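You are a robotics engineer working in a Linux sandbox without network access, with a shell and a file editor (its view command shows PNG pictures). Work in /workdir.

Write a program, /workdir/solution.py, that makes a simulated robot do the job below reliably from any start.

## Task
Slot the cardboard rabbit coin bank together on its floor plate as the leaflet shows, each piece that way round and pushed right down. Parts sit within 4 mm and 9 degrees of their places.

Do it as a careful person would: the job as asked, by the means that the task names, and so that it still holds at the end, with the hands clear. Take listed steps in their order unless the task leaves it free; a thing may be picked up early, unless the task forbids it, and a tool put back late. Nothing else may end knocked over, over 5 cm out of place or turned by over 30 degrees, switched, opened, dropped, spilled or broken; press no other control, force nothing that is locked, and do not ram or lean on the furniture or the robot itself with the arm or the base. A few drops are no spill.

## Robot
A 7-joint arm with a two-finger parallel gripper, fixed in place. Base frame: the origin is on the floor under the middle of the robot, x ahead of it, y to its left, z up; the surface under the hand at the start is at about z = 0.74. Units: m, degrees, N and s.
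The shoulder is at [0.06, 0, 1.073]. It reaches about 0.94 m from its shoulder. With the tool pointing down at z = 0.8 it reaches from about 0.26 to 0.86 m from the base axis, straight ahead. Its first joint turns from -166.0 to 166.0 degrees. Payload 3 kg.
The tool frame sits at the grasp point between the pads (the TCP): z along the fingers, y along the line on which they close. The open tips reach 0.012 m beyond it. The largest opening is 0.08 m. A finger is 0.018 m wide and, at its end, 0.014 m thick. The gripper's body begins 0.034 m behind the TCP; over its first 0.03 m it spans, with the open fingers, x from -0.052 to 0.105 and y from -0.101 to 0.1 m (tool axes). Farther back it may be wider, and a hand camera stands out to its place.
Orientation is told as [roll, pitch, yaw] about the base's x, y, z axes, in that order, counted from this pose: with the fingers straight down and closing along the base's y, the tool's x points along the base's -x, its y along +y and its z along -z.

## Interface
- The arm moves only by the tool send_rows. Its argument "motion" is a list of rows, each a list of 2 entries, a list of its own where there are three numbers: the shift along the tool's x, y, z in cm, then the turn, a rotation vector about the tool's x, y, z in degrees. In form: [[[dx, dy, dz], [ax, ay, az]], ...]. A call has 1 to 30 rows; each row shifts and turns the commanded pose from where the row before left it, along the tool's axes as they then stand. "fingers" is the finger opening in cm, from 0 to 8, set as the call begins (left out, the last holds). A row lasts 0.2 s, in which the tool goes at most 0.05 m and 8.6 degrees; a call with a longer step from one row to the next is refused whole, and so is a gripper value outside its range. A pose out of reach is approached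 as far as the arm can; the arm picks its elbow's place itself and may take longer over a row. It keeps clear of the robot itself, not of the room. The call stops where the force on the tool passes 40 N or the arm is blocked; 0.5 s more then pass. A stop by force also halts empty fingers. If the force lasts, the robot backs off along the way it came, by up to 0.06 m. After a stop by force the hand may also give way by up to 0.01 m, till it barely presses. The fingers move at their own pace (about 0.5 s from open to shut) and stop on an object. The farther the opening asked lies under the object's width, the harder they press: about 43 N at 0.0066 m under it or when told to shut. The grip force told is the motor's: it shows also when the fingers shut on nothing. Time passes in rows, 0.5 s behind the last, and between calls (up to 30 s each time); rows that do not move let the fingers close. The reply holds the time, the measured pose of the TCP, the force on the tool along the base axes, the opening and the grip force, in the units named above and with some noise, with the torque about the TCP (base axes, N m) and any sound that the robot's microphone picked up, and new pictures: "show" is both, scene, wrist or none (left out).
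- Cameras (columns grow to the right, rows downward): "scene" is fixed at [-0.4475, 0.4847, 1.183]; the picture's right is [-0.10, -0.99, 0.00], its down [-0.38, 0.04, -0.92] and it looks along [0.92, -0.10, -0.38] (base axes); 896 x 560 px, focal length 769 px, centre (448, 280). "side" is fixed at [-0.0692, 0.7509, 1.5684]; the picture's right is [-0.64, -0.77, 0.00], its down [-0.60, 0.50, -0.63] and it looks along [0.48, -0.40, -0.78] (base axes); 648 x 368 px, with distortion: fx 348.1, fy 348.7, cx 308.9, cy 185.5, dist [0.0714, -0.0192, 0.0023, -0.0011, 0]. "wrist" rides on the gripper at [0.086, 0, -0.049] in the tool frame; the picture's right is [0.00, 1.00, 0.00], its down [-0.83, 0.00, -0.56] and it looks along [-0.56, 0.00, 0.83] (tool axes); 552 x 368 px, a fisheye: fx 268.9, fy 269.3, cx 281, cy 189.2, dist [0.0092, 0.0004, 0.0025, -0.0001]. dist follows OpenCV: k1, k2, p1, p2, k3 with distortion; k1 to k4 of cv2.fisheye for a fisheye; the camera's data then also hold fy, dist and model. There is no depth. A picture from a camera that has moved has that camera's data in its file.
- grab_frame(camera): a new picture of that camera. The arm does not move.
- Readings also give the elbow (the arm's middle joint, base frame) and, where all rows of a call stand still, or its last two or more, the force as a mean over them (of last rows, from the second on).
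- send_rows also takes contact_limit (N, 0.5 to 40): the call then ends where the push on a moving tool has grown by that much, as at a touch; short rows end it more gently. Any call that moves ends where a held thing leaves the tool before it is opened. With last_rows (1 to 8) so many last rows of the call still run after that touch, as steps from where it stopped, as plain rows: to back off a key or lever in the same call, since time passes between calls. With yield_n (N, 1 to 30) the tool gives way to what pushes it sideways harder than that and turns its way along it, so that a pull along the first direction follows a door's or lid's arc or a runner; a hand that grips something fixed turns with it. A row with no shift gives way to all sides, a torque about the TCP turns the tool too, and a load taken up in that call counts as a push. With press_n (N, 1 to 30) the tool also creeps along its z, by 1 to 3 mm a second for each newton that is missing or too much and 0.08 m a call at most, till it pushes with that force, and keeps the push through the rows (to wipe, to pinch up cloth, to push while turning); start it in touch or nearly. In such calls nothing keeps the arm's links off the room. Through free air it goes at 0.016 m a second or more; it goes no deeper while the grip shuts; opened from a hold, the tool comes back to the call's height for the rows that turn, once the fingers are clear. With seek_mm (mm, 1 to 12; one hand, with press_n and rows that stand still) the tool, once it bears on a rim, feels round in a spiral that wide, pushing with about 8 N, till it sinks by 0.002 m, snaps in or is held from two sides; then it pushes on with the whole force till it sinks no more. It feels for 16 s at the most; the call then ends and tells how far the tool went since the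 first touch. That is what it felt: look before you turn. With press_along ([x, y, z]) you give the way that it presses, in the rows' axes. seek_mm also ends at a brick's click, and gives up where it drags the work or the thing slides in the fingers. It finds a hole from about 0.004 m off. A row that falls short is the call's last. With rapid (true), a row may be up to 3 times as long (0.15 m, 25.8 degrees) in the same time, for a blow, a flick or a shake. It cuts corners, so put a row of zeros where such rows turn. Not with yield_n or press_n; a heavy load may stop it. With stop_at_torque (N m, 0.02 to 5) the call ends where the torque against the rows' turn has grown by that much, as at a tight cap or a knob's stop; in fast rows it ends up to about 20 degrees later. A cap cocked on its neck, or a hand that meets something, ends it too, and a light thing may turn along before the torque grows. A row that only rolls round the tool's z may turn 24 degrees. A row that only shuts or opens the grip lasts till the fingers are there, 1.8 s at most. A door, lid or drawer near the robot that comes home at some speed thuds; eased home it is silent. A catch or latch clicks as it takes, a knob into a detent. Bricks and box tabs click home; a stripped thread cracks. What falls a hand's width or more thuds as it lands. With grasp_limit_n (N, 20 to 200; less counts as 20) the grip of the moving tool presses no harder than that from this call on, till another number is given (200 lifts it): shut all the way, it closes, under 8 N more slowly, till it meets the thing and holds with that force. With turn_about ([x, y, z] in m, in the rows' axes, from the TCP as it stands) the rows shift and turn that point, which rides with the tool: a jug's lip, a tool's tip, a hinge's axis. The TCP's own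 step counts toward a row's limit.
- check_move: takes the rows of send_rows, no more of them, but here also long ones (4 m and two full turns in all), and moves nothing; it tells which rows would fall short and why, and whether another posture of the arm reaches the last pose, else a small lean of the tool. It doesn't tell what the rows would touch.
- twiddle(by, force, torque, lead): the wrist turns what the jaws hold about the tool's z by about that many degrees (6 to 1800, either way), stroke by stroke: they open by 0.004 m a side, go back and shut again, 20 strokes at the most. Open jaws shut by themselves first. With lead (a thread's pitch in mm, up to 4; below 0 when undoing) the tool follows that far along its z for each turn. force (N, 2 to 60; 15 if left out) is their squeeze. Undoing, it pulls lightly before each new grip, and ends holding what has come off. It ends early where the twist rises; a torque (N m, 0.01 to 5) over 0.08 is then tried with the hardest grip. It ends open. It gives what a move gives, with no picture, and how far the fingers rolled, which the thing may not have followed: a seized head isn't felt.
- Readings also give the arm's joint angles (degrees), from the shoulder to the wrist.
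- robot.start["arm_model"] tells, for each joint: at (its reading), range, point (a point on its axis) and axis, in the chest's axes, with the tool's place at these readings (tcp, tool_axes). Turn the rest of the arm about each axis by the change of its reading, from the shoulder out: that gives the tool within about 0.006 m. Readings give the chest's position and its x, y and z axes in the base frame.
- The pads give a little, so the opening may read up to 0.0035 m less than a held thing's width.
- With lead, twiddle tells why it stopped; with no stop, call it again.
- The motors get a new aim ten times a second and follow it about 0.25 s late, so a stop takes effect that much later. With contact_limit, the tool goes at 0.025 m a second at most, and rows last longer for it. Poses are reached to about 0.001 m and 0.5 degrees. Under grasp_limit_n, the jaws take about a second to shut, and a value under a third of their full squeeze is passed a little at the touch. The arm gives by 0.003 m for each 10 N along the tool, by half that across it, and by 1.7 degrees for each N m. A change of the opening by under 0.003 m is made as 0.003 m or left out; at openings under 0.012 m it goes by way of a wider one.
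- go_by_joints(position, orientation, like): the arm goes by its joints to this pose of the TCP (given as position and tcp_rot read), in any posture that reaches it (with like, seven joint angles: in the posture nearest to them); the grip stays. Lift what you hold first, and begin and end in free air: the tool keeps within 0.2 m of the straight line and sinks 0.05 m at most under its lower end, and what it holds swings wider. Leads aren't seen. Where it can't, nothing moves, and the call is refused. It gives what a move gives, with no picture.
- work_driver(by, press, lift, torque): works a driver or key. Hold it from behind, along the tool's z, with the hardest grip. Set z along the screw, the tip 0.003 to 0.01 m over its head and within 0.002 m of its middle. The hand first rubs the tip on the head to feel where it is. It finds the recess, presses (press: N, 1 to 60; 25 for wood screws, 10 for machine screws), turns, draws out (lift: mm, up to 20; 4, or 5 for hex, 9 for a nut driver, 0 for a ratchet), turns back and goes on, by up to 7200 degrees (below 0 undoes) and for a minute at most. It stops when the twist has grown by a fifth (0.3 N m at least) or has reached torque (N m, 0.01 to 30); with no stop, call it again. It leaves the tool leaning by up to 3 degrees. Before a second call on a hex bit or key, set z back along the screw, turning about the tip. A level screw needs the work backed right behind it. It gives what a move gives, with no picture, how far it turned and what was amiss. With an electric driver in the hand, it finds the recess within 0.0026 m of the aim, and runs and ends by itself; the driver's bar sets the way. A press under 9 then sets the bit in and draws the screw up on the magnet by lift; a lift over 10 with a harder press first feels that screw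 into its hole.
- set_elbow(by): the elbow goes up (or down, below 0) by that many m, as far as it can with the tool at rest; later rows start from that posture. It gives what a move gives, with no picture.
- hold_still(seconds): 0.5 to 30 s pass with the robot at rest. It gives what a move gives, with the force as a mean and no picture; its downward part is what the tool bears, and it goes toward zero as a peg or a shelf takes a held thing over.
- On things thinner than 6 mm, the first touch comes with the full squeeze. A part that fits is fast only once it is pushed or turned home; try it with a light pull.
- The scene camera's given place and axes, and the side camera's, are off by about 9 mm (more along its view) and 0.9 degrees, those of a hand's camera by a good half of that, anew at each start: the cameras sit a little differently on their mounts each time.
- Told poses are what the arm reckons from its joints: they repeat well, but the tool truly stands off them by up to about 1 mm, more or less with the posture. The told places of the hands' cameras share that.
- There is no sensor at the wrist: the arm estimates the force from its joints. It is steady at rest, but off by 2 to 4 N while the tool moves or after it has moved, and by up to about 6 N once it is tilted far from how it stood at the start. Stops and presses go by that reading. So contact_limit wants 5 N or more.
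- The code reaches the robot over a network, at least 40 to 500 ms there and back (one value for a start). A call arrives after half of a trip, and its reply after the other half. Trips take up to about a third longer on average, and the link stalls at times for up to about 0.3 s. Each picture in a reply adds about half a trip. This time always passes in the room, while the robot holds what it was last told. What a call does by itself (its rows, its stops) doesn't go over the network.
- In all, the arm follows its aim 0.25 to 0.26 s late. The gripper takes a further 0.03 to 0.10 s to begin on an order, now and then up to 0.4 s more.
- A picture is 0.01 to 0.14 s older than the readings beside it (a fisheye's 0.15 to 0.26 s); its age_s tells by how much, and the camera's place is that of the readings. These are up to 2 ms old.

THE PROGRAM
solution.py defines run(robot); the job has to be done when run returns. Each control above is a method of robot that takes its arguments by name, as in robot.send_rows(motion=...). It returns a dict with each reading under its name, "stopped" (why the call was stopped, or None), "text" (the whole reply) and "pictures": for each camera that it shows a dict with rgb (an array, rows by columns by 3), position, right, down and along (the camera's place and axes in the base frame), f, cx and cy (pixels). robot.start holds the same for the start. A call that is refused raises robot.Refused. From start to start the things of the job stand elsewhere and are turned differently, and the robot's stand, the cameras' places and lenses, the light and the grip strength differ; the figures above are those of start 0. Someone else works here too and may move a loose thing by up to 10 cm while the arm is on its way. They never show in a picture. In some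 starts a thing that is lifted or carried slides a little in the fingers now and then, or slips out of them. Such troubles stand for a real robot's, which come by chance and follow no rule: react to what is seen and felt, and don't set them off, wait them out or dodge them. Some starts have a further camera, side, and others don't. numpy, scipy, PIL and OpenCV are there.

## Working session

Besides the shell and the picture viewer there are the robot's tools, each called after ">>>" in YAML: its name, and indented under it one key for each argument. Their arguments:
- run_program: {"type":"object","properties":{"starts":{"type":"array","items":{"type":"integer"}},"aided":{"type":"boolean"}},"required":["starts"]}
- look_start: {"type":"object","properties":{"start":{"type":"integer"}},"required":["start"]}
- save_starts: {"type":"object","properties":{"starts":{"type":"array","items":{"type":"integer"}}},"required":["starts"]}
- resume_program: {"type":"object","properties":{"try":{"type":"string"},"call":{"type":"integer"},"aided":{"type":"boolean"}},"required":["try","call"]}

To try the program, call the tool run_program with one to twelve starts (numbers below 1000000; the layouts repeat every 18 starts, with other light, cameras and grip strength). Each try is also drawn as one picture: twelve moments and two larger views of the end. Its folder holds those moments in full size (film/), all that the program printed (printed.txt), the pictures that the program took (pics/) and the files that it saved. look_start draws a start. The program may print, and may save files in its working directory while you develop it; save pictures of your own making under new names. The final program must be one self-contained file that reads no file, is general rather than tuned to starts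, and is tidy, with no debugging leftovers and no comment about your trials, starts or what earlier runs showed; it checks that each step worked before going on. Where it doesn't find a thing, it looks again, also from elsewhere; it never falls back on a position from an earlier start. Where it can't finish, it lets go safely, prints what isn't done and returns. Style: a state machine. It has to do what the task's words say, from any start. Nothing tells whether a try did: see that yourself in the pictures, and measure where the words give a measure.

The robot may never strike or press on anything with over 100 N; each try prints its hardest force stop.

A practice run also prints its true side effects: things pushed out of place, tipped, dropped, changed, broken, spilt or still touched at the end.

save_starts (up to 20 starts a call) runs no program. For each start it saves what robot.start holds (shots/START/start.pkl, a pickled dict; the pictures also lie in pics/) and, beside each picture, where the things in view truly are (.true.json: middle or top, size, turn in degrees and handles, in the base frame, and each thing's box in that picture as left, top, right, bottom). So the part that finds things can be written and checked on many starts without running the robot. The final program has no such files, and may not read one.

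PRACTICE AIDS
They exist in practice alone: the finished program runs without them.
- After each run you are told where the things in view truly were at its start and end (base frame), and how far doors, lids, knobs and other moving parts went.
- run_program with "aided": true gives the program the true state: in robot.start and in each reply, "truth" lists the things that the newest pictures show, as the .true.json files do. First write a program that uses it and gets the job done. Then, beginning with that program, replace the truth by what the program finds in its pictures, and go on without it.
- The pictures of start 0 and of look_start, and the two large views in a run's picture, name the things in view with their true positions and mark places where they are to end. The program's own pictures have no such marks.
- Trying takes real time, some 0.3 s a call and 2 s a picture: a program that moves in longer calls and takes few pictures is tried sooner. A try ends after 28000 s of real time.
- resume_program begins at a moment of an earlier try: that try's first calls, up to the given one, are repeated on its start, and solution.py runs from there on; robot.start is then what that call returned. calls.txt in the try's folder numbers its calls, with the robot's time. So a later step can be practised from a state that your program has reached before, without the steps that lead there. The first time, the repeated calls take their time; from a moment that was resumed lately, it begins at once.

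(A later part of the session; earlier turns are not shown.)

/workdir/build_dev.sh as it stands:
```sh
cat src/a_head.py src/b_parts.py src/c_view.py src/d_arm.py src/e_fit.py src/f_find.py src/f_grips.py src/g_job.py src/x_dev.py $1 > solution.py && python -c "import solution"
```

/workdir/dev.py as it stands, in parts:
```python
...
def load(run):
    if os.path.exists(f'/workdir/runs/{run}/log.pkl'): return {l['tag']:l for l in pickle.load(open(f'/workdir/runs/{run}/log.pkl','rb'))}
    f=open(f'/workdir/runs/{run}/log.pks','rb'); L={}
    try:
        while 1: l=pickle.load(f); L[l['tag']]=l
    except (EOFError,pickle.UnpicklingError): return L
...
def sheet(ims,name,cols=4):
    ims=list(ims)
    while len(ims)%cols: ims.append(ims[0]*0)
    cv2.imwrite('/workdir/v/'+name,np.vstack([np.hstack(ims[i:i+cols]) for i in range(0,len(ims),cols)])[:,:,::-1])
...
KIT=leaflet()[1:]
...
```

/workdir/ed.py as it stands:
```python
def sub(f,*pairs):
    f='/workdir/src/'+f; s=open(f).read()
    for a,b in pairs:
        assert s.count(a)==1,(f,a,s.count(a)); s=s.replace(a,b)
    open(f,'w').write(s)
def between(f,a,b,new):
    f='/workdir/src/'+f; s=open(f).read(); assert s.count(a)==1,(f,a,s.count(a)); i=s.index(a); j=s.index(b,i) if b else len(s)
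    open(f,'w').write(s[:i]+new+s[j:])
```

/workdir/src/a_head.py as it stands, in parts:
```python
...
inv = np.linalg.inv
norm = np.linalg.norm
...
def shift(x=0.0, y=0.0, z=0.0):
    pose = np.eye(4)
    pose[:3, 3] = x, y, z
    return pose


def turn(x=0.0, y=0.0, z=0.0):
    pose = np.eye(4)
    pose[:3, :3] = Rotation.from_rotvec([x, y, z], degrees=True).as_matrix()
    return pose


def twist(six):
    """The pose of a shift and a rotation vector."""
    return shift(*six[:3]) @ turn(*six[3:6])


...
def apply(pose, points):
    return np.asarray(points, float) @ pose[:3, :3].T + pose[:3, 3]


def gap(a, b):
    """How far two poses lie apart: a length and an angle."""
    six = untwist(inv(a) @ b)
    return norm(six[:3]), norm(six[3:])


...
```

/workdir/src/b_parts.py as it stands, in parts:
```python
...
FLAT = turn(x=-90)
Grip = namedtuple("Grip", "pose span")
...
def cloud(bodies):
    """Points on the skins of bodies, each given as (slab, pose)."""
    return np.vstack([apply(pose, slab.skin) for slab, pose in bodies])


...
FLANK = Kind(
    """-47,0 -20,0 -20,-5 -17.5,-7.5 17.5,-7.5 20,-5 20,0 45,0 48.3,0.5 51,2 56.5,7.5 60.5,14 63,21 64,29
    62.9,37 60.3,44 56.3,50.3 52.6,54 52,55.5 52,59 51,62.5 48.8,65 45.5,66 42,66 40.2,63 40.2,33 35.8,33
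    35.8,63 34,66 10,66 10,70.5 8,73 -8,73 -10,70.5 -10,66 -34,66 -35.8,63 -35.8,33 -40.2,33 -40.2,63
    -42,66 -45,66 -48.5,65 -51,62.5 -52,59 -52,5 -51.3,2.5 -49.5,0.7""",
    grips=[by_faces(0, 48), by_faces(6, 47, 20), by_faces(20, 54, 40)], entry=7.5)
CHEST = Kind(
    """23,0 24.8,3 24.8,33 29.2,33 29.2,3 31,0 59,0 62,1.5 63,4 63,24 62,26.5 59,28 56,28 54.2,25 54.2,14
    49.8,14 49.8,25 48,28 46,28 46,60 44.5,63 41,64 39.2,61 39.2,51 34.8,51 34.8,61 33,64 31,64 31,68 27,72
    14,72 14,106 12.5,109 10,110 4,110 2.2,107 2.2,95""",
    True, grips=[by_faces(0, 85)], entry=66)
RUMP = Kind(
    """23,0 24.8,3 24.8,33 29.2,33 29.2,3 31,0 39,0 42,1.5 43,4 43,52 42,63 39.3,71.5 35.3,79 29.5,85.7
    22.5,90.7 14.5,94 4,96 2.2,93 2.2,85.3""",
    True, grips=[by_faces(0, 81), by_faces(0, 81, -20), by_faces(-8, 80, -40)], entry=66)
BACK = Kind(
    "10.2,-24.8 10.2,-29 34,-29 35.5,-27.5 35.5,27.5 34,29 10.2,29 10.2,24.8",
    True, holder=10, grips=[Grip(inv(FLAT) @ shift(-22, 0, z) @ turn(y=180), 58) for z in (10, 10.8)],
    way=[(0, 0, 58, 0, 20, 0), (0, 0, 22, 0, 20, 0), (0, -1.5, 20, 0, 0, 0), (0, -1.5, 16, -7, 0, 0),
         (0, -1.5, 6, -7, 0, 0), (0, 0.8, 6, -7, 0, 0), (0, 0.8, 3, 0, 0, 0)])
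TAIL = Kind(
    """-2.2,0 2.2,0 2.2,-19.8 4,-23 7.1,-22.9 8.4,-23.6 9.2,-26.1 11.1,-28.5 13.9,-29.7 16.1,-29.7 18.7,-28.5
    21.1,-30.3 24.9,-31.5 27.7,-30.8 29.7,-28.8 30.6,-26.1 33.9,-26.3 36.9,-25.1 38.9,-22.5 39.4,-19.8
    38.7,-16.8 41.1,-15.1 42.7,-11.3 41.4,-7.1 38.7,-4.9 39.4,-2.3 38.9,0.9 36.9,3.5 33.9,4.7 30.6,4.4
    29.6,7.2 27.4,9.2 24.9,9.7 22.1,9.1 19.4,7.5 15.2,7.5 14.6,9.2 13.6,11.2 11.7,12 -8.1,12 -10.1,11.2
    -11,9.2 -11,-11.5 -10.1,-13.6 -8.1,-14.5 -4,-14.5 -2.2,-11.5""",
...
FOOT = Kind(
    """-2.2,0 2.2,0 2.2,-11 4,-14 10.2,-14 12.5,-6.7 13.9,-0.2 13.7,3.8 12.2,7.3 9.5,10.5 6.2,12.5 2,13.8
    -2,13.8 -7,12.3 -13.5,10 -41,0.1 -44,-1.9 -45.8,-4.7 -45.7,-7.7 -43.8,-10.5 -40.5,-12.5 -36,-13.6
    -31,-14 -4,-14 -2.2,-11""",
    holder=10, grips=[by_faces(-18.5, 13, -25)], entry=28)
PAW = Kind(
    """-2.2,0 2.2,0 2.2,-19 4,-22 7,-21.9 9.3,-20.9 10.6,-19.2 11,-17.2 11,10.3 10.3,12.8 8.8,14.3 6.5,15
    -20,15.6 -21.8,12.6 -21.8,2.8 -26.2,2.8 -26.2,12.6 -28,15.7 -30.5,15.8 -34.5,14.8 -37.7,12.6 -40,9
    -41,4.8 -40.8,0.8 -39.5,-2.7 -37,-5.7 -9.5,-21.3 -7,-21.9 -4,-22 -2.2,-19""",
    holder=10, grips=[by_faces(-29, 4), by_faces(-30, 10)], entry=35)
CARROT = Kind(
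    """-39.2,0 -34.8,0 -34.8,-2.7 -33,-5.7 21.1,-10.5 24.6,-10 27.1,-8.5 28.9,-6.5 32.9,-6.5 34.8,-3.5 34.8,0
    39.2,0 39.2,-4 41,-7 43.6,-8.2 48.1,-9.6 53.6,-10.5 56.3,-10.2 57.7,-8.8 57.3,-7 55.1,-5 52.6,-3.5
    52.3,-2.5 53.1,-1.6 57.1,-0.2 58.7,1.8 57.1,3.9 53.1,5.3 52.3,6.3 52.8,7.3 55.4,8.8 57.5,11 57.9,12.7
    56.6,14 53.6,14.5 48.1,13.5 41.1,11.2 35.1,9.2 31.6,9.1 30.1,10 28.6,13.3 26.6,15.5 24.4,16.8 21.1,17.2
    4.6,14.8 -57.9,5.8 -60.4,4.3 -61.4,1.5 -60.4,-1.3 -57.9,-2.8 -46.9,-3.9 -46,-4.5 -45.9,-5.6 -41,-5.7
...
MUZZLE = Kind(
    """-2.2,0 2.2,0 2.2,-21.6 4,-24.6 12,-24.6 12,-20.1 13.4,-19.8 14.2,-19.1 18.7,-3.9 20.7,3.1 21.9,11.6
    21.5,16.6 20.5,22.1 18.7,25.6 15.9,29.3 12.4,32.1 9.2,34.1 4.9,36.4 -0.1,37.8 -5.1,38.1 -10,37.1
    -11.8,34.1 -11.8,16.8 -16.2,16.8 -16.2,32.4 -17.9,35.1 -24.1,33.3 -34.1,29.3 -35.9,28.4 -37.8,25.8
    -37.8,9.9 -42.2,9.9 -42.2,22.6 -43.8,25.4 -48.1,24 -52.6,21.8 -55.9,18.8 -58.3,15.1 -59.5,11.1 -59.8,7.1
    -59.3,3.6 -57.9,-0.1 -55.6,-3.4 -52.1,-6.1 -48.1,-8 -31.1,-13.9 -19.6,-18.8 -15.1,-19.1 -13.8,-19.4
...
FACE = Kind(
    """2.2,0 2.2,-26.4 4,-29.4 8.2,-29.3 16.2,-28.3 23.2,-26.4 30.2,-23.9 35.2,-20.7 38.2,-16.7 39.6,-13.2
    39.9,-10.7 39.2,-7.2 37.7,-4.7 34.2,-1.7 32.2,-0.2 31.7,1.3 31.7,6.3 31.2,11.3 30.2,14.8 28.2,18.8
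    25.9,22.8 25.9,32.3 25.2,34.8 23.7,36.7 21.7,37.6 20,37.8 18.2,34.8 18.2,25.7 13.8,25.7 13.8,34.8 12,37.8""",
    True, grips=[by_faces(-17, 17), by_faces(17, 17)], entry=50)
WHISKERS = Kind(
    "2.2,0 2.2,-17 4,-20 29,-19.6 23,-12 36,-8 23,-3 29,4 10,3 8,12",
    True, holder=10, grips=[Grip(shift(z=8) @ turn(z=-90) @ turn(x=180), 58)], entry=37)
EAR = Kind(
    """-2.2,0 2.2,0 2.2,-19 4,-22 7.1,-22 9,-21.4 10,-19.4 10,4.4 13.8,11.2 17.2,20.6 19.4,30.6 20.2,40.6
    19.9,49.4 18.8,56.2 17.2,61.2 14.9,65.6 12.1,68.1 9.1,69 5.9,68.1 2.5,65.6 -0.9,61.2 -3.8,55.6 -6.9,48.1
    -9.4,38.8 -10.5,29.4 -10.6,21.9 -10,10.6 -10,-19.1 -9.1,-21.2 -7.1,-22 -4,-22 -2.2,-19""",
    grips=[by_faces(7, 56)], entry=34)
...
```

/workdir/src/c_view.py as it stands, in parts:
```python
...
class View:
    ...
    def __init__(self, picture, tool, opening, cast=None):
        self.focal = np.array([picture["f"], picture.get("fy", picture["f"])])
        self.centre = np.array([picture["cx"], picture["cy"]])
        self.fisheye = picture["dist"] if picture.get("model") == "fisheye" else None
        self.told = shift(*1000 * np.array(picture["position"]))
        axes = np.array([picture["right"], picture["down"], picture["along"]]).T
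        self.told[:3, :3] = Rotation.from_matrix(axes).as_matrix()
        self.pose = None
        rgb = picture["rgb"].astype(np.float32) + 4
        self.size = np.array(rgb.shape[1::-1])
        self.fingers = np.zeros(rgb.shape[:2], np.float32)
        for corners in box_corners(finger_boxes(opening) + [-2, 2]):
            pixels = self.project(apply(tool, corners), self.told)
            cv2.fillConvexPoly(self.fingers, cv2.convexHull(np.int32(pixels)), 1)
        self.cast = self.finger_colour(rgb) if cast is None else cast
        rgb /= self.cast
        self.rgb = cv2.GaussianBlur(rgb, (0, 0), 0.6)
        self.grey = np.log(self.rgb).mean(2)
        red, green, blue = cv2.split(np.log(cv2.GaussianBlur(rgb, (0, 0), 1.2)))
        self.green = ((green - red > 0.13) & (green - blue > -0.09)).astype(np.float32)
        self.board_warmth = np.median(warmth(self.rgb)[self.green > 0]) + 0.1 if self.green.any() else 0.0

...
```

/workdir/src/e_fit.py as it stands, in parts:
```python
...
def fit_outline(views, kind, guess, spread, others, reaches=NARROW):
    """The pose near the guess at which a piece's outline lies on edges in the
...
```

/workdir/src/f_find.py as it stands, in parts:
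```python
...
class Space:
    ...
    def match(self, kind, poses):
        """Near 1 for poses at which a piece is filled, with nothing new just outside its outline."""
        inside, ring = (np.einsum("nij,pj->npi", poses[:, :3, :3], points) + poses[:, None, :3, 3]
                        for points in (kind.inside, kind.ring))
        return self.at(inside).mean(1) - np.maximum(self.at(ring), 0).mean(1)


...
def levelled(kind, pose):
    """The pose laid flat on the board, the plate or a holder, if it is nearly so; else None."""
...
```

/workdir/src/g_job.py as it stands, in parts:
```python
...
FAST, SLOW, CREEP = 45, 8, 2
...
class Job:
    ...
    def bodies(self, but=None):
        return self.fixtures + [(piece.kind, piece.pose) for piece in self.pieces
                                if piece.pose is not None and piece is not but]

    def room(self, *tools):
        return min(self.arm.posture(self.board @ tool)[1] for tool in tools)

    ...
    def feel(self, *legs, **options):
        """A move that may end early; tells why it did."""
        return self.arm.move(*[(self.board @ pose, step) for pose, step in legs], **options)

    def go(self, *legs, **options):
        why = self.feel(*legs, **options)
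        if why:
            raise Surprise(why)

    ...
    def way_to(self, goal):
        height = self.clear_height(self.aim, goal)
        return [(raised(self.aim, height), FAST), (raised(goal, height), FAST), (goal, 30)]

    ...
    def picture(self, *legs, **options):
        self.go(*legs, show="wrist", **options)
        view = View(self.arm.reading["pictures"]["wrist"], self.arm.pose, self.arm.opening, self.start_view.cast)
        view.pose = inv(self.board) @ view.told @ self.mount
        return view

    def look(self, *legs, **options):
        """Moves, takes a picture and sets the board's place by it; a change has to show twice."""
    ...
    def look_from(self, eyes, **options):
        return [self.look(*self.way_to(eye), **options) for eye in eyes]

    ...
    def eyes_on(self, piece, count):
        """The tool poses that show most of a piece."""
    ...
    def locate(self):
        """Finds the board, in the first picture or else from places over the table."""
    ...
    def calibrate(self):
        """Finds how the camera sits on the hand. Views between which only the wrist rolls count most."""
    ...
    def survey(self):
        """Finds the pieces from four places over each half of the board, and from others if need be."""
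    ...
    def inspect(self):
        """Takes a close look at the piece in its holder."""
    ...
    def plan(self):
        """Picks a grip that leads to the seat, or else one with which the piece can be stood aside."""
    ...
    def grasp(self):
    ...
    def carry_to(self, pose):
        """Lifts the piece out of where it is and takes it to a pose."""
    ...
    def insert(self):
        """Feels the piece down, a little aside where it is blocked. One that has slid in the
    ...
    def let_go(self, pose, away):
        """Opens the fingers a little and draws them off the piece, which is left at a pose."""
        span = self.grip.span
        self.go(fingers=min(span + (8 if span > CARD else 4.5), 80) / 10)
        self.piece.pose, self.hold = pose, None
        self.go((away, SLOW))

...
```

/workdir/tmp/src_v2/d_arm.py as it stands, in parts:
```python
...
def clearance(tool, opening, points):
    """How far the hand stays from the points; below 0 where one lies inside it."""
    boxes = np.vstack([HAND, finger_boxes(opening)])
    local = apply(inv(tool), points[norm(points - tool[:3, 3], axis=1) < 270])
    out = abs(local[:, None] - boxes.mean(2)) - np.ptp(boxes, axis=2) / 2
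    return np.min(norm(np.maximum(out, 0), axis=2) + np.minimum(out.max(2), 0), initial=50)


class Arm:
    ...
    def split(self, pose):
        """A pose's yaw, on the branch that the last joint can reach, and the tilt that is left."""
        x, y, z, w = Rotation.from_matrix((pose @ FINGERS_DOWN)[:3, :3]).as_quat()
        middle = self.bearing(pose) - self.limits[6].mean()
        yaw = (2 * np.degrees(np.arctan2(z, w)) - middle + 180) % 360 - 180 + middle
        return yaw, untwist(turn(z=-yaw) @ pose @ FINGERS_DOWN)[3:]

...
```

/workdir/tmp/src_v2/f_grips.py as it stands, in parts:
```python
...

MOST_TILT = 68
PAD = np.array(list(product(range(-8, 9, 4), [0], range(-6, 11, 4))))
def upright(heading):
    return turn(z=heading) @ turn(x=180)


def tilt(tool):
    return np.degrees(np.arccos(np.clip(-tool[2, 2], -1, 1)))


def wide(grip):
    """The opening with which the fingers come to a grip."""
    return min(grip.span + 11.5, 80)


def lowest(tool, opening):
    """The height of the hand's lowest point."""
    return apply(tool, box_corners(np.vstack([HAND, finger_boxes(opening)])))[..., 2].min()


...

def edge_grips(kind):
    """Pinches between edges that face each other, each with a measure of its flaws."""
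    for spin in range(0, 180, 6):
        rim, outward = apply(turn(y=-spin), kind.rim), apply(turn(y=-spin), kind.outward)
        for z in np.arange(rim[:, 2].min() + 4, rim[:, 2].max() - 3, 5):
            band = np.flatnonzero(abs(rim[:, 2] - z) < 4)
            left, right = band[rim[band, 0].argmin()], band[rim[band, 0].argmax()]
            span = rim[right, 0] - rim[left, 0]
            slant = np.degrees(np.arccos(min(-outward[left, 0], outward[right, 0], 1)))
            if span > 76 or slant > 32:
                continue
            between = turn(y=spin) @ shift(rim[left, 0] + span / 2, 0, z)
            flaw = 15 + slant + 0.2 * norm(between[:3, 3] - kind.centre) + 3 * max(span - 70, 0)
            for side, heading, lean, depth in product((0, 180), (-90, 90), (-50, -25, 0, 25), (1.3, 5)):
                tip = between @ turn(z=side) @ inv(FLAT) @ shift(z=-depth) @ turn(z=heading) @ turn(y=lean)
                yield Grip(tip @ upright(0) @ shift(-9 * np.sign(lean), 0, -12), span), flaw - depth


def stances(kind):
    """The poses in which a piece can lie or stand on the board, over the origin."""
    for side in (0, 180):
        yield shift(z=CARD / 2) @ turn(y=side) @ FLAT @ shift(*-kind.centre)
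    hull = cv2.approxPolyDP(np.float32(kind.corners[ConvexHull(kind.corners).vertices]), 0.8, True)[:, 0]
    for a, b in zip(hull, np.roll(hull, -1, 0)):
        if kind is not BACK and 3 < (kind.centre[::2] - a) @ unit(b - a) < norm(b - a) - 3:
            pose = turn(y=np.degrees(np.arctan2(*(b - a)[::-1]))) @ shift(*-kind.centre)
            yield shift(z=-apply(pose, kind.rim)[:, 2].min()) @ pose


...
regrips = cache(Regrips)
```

```bash
cd /workdir; python - <<'E'
from ed import *
sub('c_view.py',('''        rgb /= self.cast
''','''        glare = rgb[..., 0] > 250
        rgb /= self.cast
        rgb[glare, 0] = np.maximum(rgb[glare, 0], 1.12 * rgb[glare, 2])
'''))
between('f_grips.py','def edge_grips(kind):','def stances(kind):','''def pinches(kind, width):
    """Where pads so wide can pinch a piece's outline: the place between them, the span, and the
    angle of friction that it takes to keep the piece from sliding or turning out."""
    for spin in range(0, 180, 3):
        x, _, z = apply(turn(y=-spin), np.vstack([kind.rim, np.insert(kind.corners, 1, 0, axis=1)])).T
        levels = np.arange(z.min() + 1, z.max() - 1, 1.5)
        met = abs(z - levels[:, None]) < max(width / 2, 2)
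        left, right = np.where(met, x, np.inf).min(1), np.where(met, x, -np.inf).max(1)
        spans = right - left
        for i in range(2, len(levels) - 2, 2):
            contacts = [z[met[i] & (abs(x - side[i]) < 0.3)] for side in (left, right)]
            skew = max(contacts[0].min() - contacts[1].max(), contacts[1].min() - contacts[0].max(), 0) / spans[i]
            slant = np.degrees(np.arctan(skew) + np.arctan((spans[i] - spans[i - 2:i + 3].min()) / 6))
            if 8 < spans[i] < 77 and slant < MOST_SLANT:
                yield turn(y=spin) @ shift(left[i] + spans[i] / 2, 0, levels[i]), spans[i], slant


def edge_grips(kind):
    """Pinches with the fingertips so deep under the card's middle, each with a measure of its flaws."""
    for lean, (depth, shallow) in product((-50, -25, 0, 25), ((1.3, 15), (6, 0))):
        slope = np.tan(np.radians(abs(lean)))
        ahead, behind = ((depth + 1) * slope, (depth + 1) / slope) if lean else (9, 9)
        tip = shift(np.sign(lean) * (behind - ahead) / 2, 0, -depth) @ turn(y=lean) @ upright(0)
        rated = [(shallow + slant ** 2 / 6 + 0.3 * norm(between[:3, 3] - kind.centre) + 3 * max(span - 70, 0), between, span)
                 for between, span, slant in pinches(kind, ahead + behind)]
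        kept = []
        for flaw, between, span in sorted(rated, key=lambda pinch: pinch[0]):
            if all(np.hypot(*gap(between, other)) > 9 for other in kept):
                kept.append(between)
                for side, heading in product((0, 180), (-90, 90)):
                    pose = between @ turn(z=side) @ inv(FLAT) @ turn(z=heading) @ tip @ shift(-9 * np.sign(lean), 0, -12)
                    yield Grip(pose, span), 15 + flaw


''')
sub('f_grips.py',('MOST_TILT = 68','MOST_TILT, MOST_SLANT = 68, 30'))
E
cat t_plan.py; cat > t_pin.py <<'E'
from dev import *
import time
ims=[]
for k,n in ((FLANK,'flank'),(CHEST,'chest'),(RUMP,'rump'),(BACK,'back'),(TAIL,'tail'),(FOOT,'foot'),(PAW,'paw'),(CARROT,'carrot'),(MUZZLE,'muzzle'),(FACE,'face'),(WHISKERS,'whisk'),(EAR,'ear')):
    t=time.time(); W=regrips(k); print(n,len(W.grips),round(time.time()-t,1),W.effort.round())
    im=np.full((380,400,3),255,np.uint8); c=k.centre[::2]; f=lambda p:tuple(np.int32((np.array(p)-c)*(2.8,-2.8)+(200,190)))
    cv2.polylines(im,[np.array([f(p) for p in k.corners])],True,(0,0,0),1)
    for b,s,sl in sorted(pinches(k,4.6),key=lambda p:-p[2]):
        a,e=apply(b,[(-s/2,0,0),(s/2,0,0)])[:,::2]; cv2.line(im,f(a),f(e),(0,160,0) if sl<8 else (230,180,0) if sl<16 else (255,190,190),1)
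    ims.append(im)
sheet(ims,'x.png',4)
E
python t_pin.py
```

```text
from dev import *
import sys,time,types
r=types.SimpleNamespace(start=pickle.load(open('shots/%s/start.pkl'%sys.argv[1],'rb')))
j=Job(r); j.locate(); j.fixtures+=holders(); print(apply(inv(j.board),j.arm.points[1]))
name=lambda P:'flat' if abs(P[2,1])>.9 else '%d'%np.degrees(np.arctan2(P[2,0],P[2,2]))
rng=np.random.default_rng(int(sys.argv[1]))
for i in eval(sys.argv[2]):
    for n,p in enumerate(j.pieces[1:]): p.pose=p.seat if n<i else rest(n)
    p=j.piece=j.pieces[i+1]; k=p.kind
    starts=[shift(0,-140)@turn(z=rng.uniform(0,360))@s for s in stances(k)]
    out=[]; t=time.time(); E0=regrips(k).effort.copy()
    for P in starts:
        p.pose=P; j.grasps=0; regrips(k).effort[:]=E0; steps=[]
        try:
            while len(steps)<5:
                j.plan()
                if j.aside is None: steps.append('ok%d'%tilt(p.pose@j.grip.pose)); break
                low=apply(j.aside,k.skin)[:,2].min(); steps.append('%s>%s%s'%('F' if j.grip.span==CARD else 'E%d'%j.grip.span,name(j.aside),'(+%d)'%low if low>2 else ''))
                p.pose=shift(z=-low)@j.aside
        except Surprise: steps.append('NONE')
        out.append(name(P)+': '+' '.join(steps))
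    print('%-10s'%p.name,round(time.time()-t),' | '.join(out),flush=True)
flank 2804 4.1 [110. 110.   5.   0.  91.  78.  76.]
chest 3329 8.5 [107. 107. 102.   0. 103. 170.]
rump 2055 2.5 [187. 187.  72.   0.  72. 141. 142. 144. 142. 141.]
back 3712 7.5 [ 0. inf]
tail 2944 6.5 [117. 117.  66.   1.  14.  79. 148.]
foot 2442 4.1 [181. 181.  inf   3.  73.]
paw 2640 4.9 [165. 165. 270. 348.   3.]
carrot 3611 10.9 [175. 175.  80. 153.   2.  73.]
muzzle 3601 9.4 [105. 105.   4.  90. 156.]
face 3730 8.6 [100. 100.  87.   0.  80. 149.]
whisk 2746 6.3 [139. 139.   0.  inf]
ear 3339 7.5 [101. 101.   0.  68.  73.]
```

View /workdir/v/x.png

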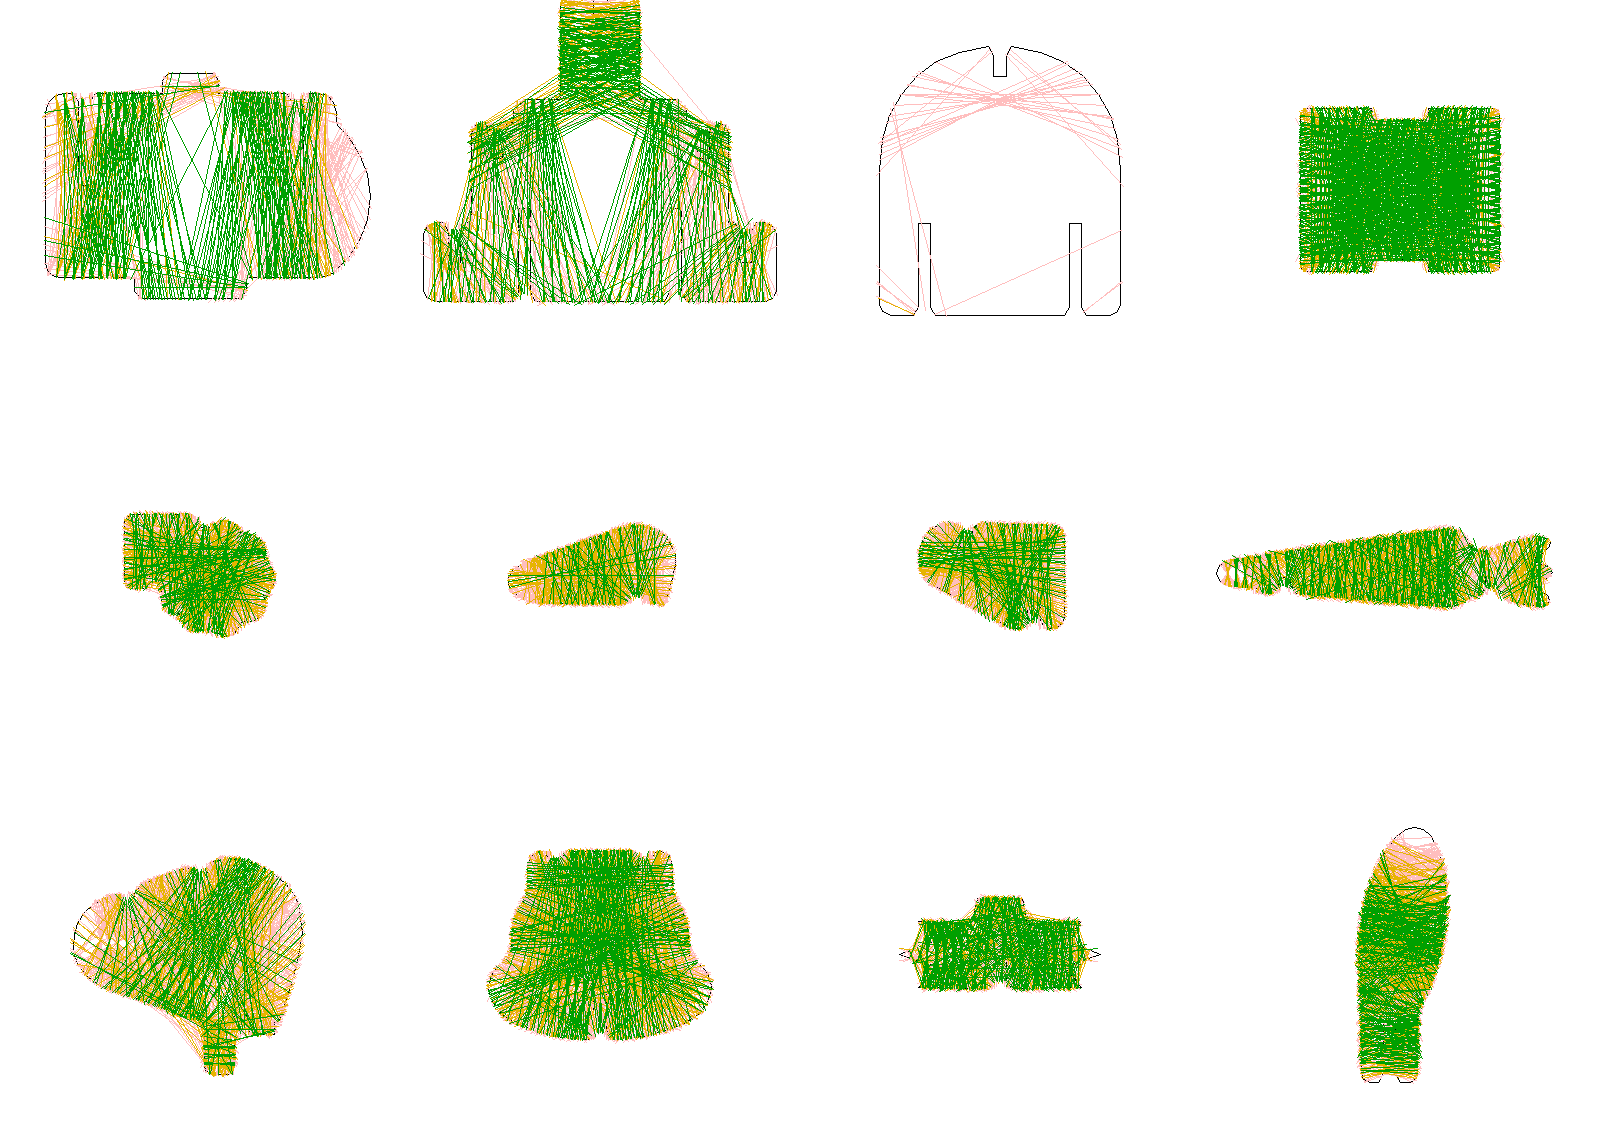

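```bash
cd /workdir; python - <<'E'
from ed import *
sub('f_grips.py',('''            slant = np.degrees(np.arctan(skew) + np.arctan((spans[i] - spans[i - 2:i + 3].min()) / 6))
''','''            slope = max(left[i - 2:i + 3].max() - left[i], right[i] - right[i - 2:i + 3].min()) / 3
            slant = np.degrees(np.arctan(skew) + np.arctan(slope))
'''),('MOST_TILT, MOST_SLANT = 68, 30','MOST_TILT, MOST_SLANT = 68, 33'))
E
python t_pin.py
```

```text
flank 2734 3.8 [110. 110.   5.   0.  91.  78.  76.]
chest 3101 6.3 [111. 111. 102.   0. 103. 170.]
rump 1960 2.0 [188. 188.  72.   0.  72. 141. 142. 144. 142. 141.]
back 3306 5.0 [ 0. inf]
tail 2761 4.8 [131. 131.  66.   1.  14.  79. 148.]
foot 2002 2.1 [193. 193.  inf   3.  73.]
paw 2338 4.0 [162. 162. 272. 350.   3.]
carrot 2645 4.4 [180. 180.  80. 153.   2.  73.]
muzzle 3083 5.7 [107. 107.   4.  90. 156.]
face 3420 6.6 [100. 100.  87.   0.  80. 149.]
whisk 2408 3.5 [139. 139.   0.  inf]
ear 2409 2.9 [101. 101.   0.  68.  73.]
```

View /workdir/v/x.png

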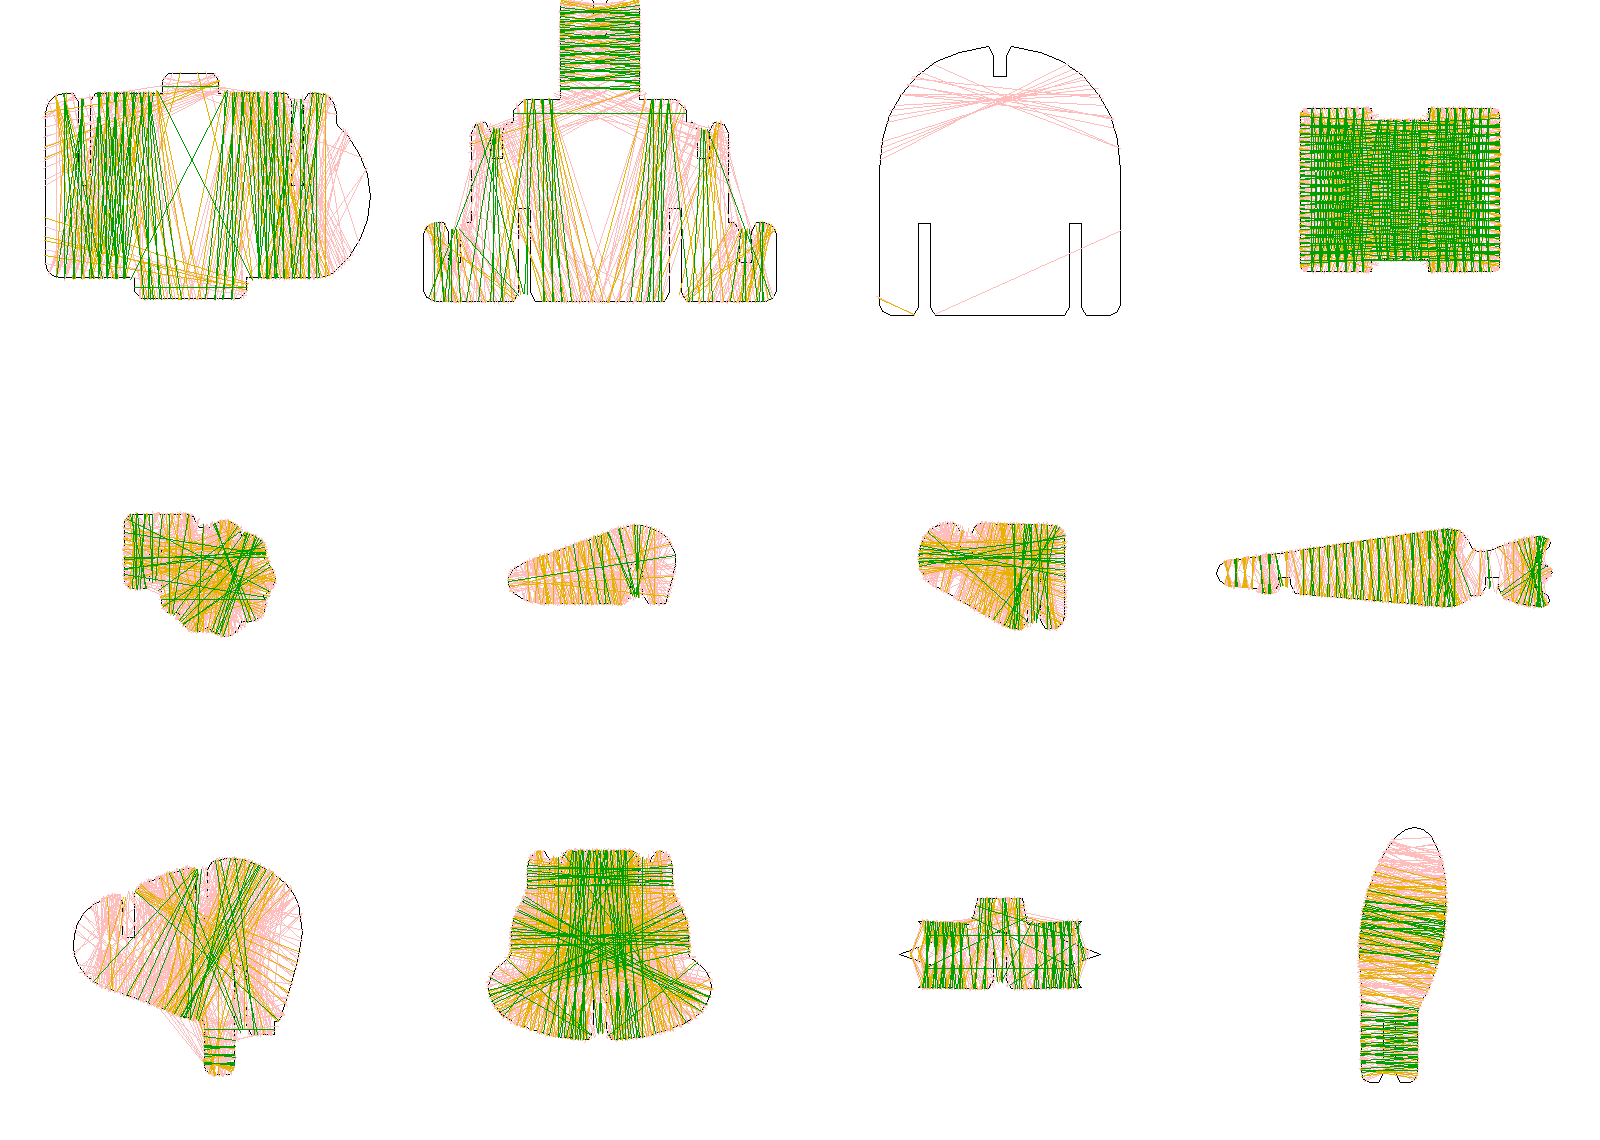

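```bash
cd /workdir; cat > src/x_exp6.py <<'E'

class Exp(Dev):
    def run(s):
        s.locate(); s.calibrate(); s.survey()
        out=[]
        for lean in (0,10,25,40,50,-25,-50):
            T=shift(0,-140,0)@turn(z=-90)@turn(y=lean)@upright(0); T=shift(z=-lowest(T,40))@T
            s.look(*s.way_to(shift(z=40)@T),fingers=4); s.go((shift(z=3)@T,5))
            s.feel((shift(z=-6)@T,0.7),contact_limit=6)
            out.append('%d: %.1f F%.0f'%(lean,lowest(s.here,40),s.arm.reading['wrist_force'][2])); s.go((shift(z=30)@T,SLOW))
        print(out)
        p=s.piece=s.pieces[6]; k=p.kind; s.resume=s.miss; s.inspect(); s.plan(); s.grasp()
        s.carry_to(shift(0,-140,45)@turn(x=-55)@shift(*-k.centre)); s.let_go(shift(0,-140,2)@FLAT,shift(z=40)@s.aim); s.go(fingers=4)
        def refind():
            vs=s.look_from(s.eyes_on(p,2),fingers=8); P,q=fit_outline(vs,k,p.pose,(6,.15,6,.3,10,.3),s.bodies(p),(9,6,4,3,2,1.5))
            if q>0.6 and levelled(k,P) is not None: p.pose=levelled(k,P); return
            st=s.miss
            while st!=s.plan: st=st()
        refind()
        for (cx,cz,spin,span),lean,low in [(a,l,d) for a in ((-3,-1.25,90,26.5),(15.8,-8,0,53.5)) for l,d in ((0,.7),(25,.7),(-50,.7),(25,-.8),(-50,-.8),(-25,-.8))]:
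            best=None
            if span<30: cx=-7
            for side,heading in product((0,180),(-90,90)):
                g=Grip(shift(cx,0,cz)@turn(y=spin)@turn(z=side)@inv(FLAT)@turn(z=heading)@shift(z=low-2)@turn(y=lean)@upright(0)@shift(-9*np.sign(lean),0,-12),span)
                T=p.pose@g.pose
                if tilt(T)<60:
                    r=min(s.room(T),8)+min(clearance(T,wide(g),cloud(s.bodies(p))),10)
                    if best is None or r>best[0]: best=r,g,T
            r,g,T=best
            if r<10: print('skip',span,lean); continue
            s.look(*s.way_to(T@shift(z=-25)),fingers=wide(g)/10); s.feel((T,4),contact_limit=10); l0=lowest(s.here,wide(g)); F0=s.arm.reading['wrist_force'][2]
            s.picture(); s.feel(fingers=0,grasp_limit_n=20); w=s.arm.opening; F=s.arm.reading['wrist_force'][2]; s.picture()
            s.feel((shift(z=20)@T,SLOW)); w2=s.arm.opening; s.feel((shift(z=1)@T,SLOW),contact_limit=10); s.feel(fingers=wide(g)/10); s.feel((shift(z=40)@T,SLOW))
            print('span %.0f lean %d low %.1f/%.1f F %.0f>%.0f w %.1f %.1f'%(span,lean,low,l0,F0,F,w,w2)); refind()
MAKE=Exp
E
sh build_dev.sh src/x_exp6.py
```

```text
(no output)
```

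>>> run_program:
  starts: [209,211]
  aided: true

```text
start 209: the program crashed; ended at 137 s after 35 calls; force stops 0; side effects: none; picture: runs/020_start209/film.png
truly, at the start (base frame, m): rabbit flank middle [0.412, 0.738, 0.789], turned -45.0 degrees; rabbit flank middle [0.309, 0.841, 0.789], turned -45.0 degrees; rabbit chest middle [0.67, 0.48, 0.804], turned -45.0 degrees; rabbit rump middle [0.769, 0.381, 0.797], turned -45.0 degrees; hind foot middle [0.256, 0.554, 0.763], turned -45.0 degrees; hind foot middle [0.185, 0.625, 0.763], turned -45.0 degrees; rabbit tail middle [0.313, 0.611, 0.771], turned -45.0 degrees; front paw middle [0.482, 0.328, 0.768], turned -45.0 degrees; front paw middle [0.546, 0.264, 0.768], turned -45.0 degrees; rabbit carrot middle [0.221, 0.703, 0.763], turned -45.0 degrees; rabbit muzzle middle [0.358, 0.678, 0.788], turned -45.0 degrees; rabbit face middle [0.27, 0.767, 0.783], turned -45.0 degrees; whisker piece middle [0.631, 0.293, 0.765], turned -45.0 degrees; rabbit ear middle [0.613, 0.424, 0.793], turned -45.0 degrees; rabbit ear middle [0.673, 0.364, 0.793], turned -45.0 degrees; slotted rabbit back middle [0.542, 0.381, 0.759], turned -45.0 degrees
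truly, at the end (base frame, m): rabbit flank middle [0.412, 0.738, 0.789], turned -45.0 degrees; rabbit flank middle [0.309, 0.841, 0.789], turned -45.0 degrees; rabbit chest middle [0.67, 0.48, 0.804], turned -45.0 degrees; rabbit rump middle [0.769, 0.381, 0.797], turned -45.0 degrees; hind foot middle [0.256, 0.554, 0.763], turned -45.0 degrees; hind foot middle [0.185, 0.625, 0.763], turned -45.0 degrees; rabbit tail middle [0.313, 0.611, 0.771], turned -45.0 degrees; front paw middle [0.482, 0.328, 0.768], turned -45.0 degrees; front paw middle [0.546, 0.264, 0.768], turned -45.0 degrees; rabbit carrot middle [0.221, 0.703, 0.763], turned -45.0 degrees; rabbit muzzle middle [0.358, 0.678, 0.788], turned -45.0 degrees; rabbit face middle [0.27, 0.767, 0.783], turned -45.0 degrees; whisker piece middle [0.631, 0.293, 0.765], turned -45.0 degrees; rabbit ear middle [0.613, 0.424, 0.793], turned -45.0 degrees; rabbit ear middle [0.673, 0.364, 0.793], turned -45.0 degrees; slotted rabbit back middle [0.542, 0.381, 0.759], turned -45.0 degrees
drawn 0.0 probes 0 t 136.6
Traceback (most recent call last):
  File "solution.py", line 1577, in run
    try: x.run()
         ~~~~~^^
  File "solution.py", line 1588, in run
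    s.look(*s.way_to(shift(z=40)@T),fingers=4); s.go((shift(z=3)@T,5))
                                                ~~~~^^^^^^^^^^^^^^^^^^
  File "solution.py", line 1089, in go
    raise Surprise(why)
<run_path>.Surprise: out of reach

start 211: the program crashed; ended at 151 s after 48 calls; force stops 1, the hardest at 40 N; side effects: bank tail is still touched; picture: runs/020_start211/film.png
truly, at the start (base frame, m): rabbit flank middle [0.376, 0.632, 0.789], turned -45.0 degrees; rabbit flank middle [0.274, 0.735, 0.789], turned -45.0 degrees; rabbit chest middle [0.634, 0.374, 0.804], turned -45.0 degrees; rabbit rump middle [0.733, 0.275, 0.797], turned -45.0 degrees; hind foot middle [0.221, 0.448, 0.763], turned -45.0 degrees; hind foot middle [0.15, 0.519, 0.763], turned -45.0 degrees; rabbit tail middle [0.277, 0.505, 0.771], turned -45.0 degrees; front paw middle [0.447, 0.222, 0.768], turned -45.0 degrees; front paw middle [0.511, 0.158, 0.768], turned -45.0 degrees; rabbit carrot middle [0.185, 0.597, 0.763], turned -45.0 degrees; rabbit muzzle middle [0.323, 0.572, 0.788], turned -45.0 degrees; rabbit face middle [0.235, 0.66, 0.783], turned -45.0 degrees; whisker piece middle [0.595, 0.187, 0.765], turned -45.0 degrees; rabbit ear middle [0.578, 0.318, 0.793], turned -45.0 degrees; rabbit ear middle [0.638, 0.258, 0.793], turned -45.0 degrees; slotted rabbit back middle [0.507, 0.275, 0.759], turned -45.0 degrees
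truly, at the end (base frame, m): rabbit flank middle [0.376, 0.632, 0.789], turned -45.0 degrees; rabbit flank middle [0.274, 0.735, 0.789], turned -45.0 degrees; rabbit chest middle [0.634, 0.374, 0.804], turned -45.0 degrees; rabbit rump middle [0.733, 0.275, 0.797], turned -45.0 degrees; hind foot middle [0.221, 0.448, 0.763], turned -45.0 degrees; hind foot middle [0.15, 0.519, 0.763], turned -45.0 degrees; rabbit tail middle [0.347, 0.349, 0.809], turned -46.0 degrees; front paw middle [0.447, 0.222, 0.768], turned -45.0 degrees; front paw middle [0.511, 0.158, 0.768], turned -45.0 degrees; rabbit carrot middle [0.185, 0.597, 0.763], turned -45.0 degrees; rabbit muzzle middle [0.323, 0.572, 0.788], turned -45.0 degrees; rabbit face middle [0.235, 0.66, 0.783], turned -45.0 degrees; whisker piece middle [0.595, 0.187, 0.765], turned -45.0 degrees; rabbit ear middle [0.578, 0.318, 0.793], turned -45.0 degrees; rabbit ear middle [0.638, 0.258, 0.793], turned -45.0 degrees; slotted rabbit back middle [0.507, 0.275, 0.759], turned -45.0 degrees
['0: -0.2 F2', '10: -0.2 F1', '25: -0.2 F1', '40: -5.7 F-1', '50: -5.7 F-0', '-25: -0.3 F1', '-50: 0.1 F2']
drawn 0.0 probes 0 t 150.4
Traceback (most recent call last):
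  File "solution.py", line 1577, in run
    try: x.run()
         ~~~~~^^
  File "solution.py", line 1593, in run
    s.carry_to(shift(0,-140,45)@turn(x=-55)@shift(*-k.centre)); s.let_go(shift(0,-140,2)@FLAT,shift(z=40)@s.aim); s.go(fingers=4)
    ~~~~~~~~~~^^^^^^^^^^^^^^^^^^^^^^^^^^^^^^^^^^^^^^^^^^^^^^^^
  File "solution.py", line 1371, in carry_to
    self.look((lifted, SLOW), (raised(lifted, clear), FAST), (raised(goal, clear), FAST), (goal, 25))
    ~~~~~~~~~^^^^^^^^^^^^^^^^^^^^^^^^^^^^^^^^^^^^^^^^^^^^^^^^^^^^^^^^^^^^^^^^^^^^^^^^^^^^^^^^^^^^^^^^
  File "solution.py", line 1119, in look
    view = self.picture(*legs, **options)
  File "solution.py", line 1564, in picture
    v=super().picture(*a,**o); R=s.arm.reading
  File "solution.py", line 1112, in picture
    self.go(*legs, show="wrist", **options)
    ~~~~~~~^^^^^^^^^^^^^^^^^^^^^^^^^^^^^^^^
  File "solution.py", line 1089, in go
    raise Surprise(why)
<run_path>.Surprise: stopped in row 21: the force on the tool passed its limit at 40 N (the readings are from after the stop); the commanded pose is now the measured one
```

```bash
cd /workdir; python - <<'E'
from ed import *
between('x_exp6.py',"        out=[]\n","        p=s.piece","")
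sub('x_exp6.py',("s.carry_to(shift(0,-140,45)@turn(x=-55)@shift(*-k.centre)); s.let_go(shift(0,-140,2)@FLAT,shift(z=40)@s.aim); s.go(fingers=4)",
"s.carry_to(shift(0,-140,50)@turn(x=-22)@shift(*-k.centre)); s.go(fingers=4); s.let_go(shift(0,-140,2)@FLAT,shift(z=40)@s.aim)"))
E
sh build_dev.sh src/x_exp6.py
```

```text
(no output)
```

>>> run_program:
  starts: [211]
  aided: true

```text
start 211: the program ran to its end; ended at 395 s after 148 calls; force stops 0; side effects: none; picture: runs/021_start211/film.png
truly, at the start (base frame, m): rabbit flank middle [0.376, 0.632, 0.789], turned -45.0 degrees; rabbit flank middle [0.274, 0.735, 0.789], turned -45.0 degrees; rabbit chest middle [0.634, 0.374, 0.804], turned -45.0 degrees; rabbit rump middle [0.733, 0.275, 0.797], turned -45.0 degrees; hind foot middle [0.221, 0.448, 0.763], turned -45.0 degrees; hind foot middle [0.15, 0.519, 0.763], turned -45.0 degrees; rabbit tail middle [0.277, 0.505, 0.771], turned -45.0 degrees; front paw middle [0.447, 0.222, 0.768], turned -45.0 degrees; front paw middle [0.511, 0.158, 0.768], turned -45.0 degrees; rabbit carrot middle [0.185, 0.597, 0.763], turned -45.0 degrees; rabbit muzzle middle [0.323, 0.572, 0.788], turned -45.0 degrees; rabbit face middle [0.235, 0.66, 0.783], turned -45.0 degrees; whisker piece middle [0.595, 0.187, 0.765], turned -45.0 degrees; rabbit ear middle [0.578, 0.318, 0.793], turned -45.0 degrees; rabbit ear middle [0.638, 0.258, 0.793], turned -45.0 degrees; slotted rabbit back middle [0.507, 0.275, 0.759], turned -45.0 degrees
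truly, at the end (base frame, m): rabbit flank middle [0.376, 0.632, 0.789], turned -45.0 degrees; rabbit flank middle [0.274, 0.735, 0.789], turned -45.0 degrees; rabbit chest middle [0.634, 0.374, 0.804], turned -45.0 degrees; rabbit rump middle [0.733, 0.275, 0.797], turned -45.0 degrees; hind foot middle [0.221, 0.448, 0.763], turned -45.0 degrees; hind foot middle [0.15, 0.519, 0.763], turned -45.0 degrees; rabbit tail middle [0.352, 0.368, 0.749], turned -19.0 degrees; front paw middle [0.447, 0.222, 0.768], turned -45.0 degrees; front paw middle [0.511, 0.158, 0.768], turned -45.0 degrees; rabbit carrot middle [0.185, 0.597, 0.763], turned -45.0 degrees; rabbit muzzle middle [0.323, 0.572, 0.788], turned -45.0 degrees; rabbit face middle [0.235, 0.66, 0.783], turned -45.0 degrees; whisker piece middle [0.595, 0.187, 0.765], turned -45.0 degrees; rabbit ear middle [0.578, 0.318, 0.793], turned -45.0 degrees; rabbit ear middle [0.638, 0.257, 0.793], turned -45.0 degrees; slotted rabbit back middle [0.507, 0.275, 0.759], turned -45.0 degrees
span 26 lean 0 low 0.7/0.3 F 2>2 w 25.6 25.6
span 26 lean 25 low 0.7/-0.1 F -1>-1 w 25.6 25.6
span 26 lean -50 low 0.7/0.7 F 1>1 w 25.6 25.6
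span 26 lean 25 low -0.8/0.4 F 3>4 w 25.6 25.6
span 26 lean -50 low -0.8/0.0 F 3>3 w 25.6 25.6
span 26 lean -25 low -0.8/0.2 F 4>6 w 25.6 25.6
span 54 lean 0 low 0.7/0.1 F 1>1 w 52.9 52.9
span 54 lean 25 low 0.7/0.6 F -0>0 w 51.8 51.8
skip 53.5 -50
span 54 lean 25 low -0.8/0.0 F 1>0 w 52.2 52.2
skip 53.5 -50
span 54 lean -25 low -0.8/0.0 F 4>6 w 52.6 52.6
drawn 0.0 probes 0 t 395.4
```

```bash
cd /workdir; cat > t_fail.py <<'E'
from dev import *
import re,sys
ims=[]
for run,i in eval(sys.argv[1]):
    L=load(run); k=KIT[i].kind; lines=open(f'runs/{run}/log.txt').read().split('\n'); 
    for n,l in enumerate(lines):
        m=re.match(r'   grip span (\S+) tool \[(.*?)\]',l)
        if not m or not lines[n-1].endswith(KIT[i].name) or float(m[1])==4 or 'None' in l: continue
        tag=next(x for x in lines[n:] if x.startswith('   pic'))[7:]; P=L[tag]['poses'][i+1]; T=twist([float(x) for x in m[2].split()])@turn(x=180); s=float(m[1])
        nxt=next(x for x in lines[n+1:] if x.startswith('!!') or x.startswith('=='))
        G=inv(P)@T; im=np.full((300,330,3),255,np.uint8); c=k.centre[::2]; f=lambda p:tuple(np.int32((np.array(p)-c)*(2.6,-2.6)+(165,160)))
        cv2.polylines(im,[np.array([f(p) for p in k.corners])],True,(0,0,0),1)
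        for side in (-1,1):
            pts=apply(G,[(x,side*s/2,z) for x in np.arange(-9,9.1,.5) for z in np.arange(-8,12.1,.5)]); pts=pts[abs(pts[:,1])<2]
            for p in pts: cv2.circle(im,f(p[::2]),1,(255,0,0) if '!!' in nxt else (0,160,0),-1)
        up=inv(P)[:3,:3]@(0,0,1); cv2.arrowedLine(im,f(c),f(c+30*up[::2]),(0,0,255),1)
        cv2.putText(im,'%s s%.0f tilt%d low%.1f'%(tag,s,np.degrees(np.arccos(abs(P[2,1]))),lowest(T,s+11)),(3,14),0,.45,(0,0,0),1); ims.append(im)
sheet(ims,'x.png',6)
E
python t_fail.py "[('016_start206',13),('016_start211',5),('016_start208',11),('015_start205',2),('016_start208',8),('016_start208',9),('016_start207',12)]"
```

```text
(no output)
```

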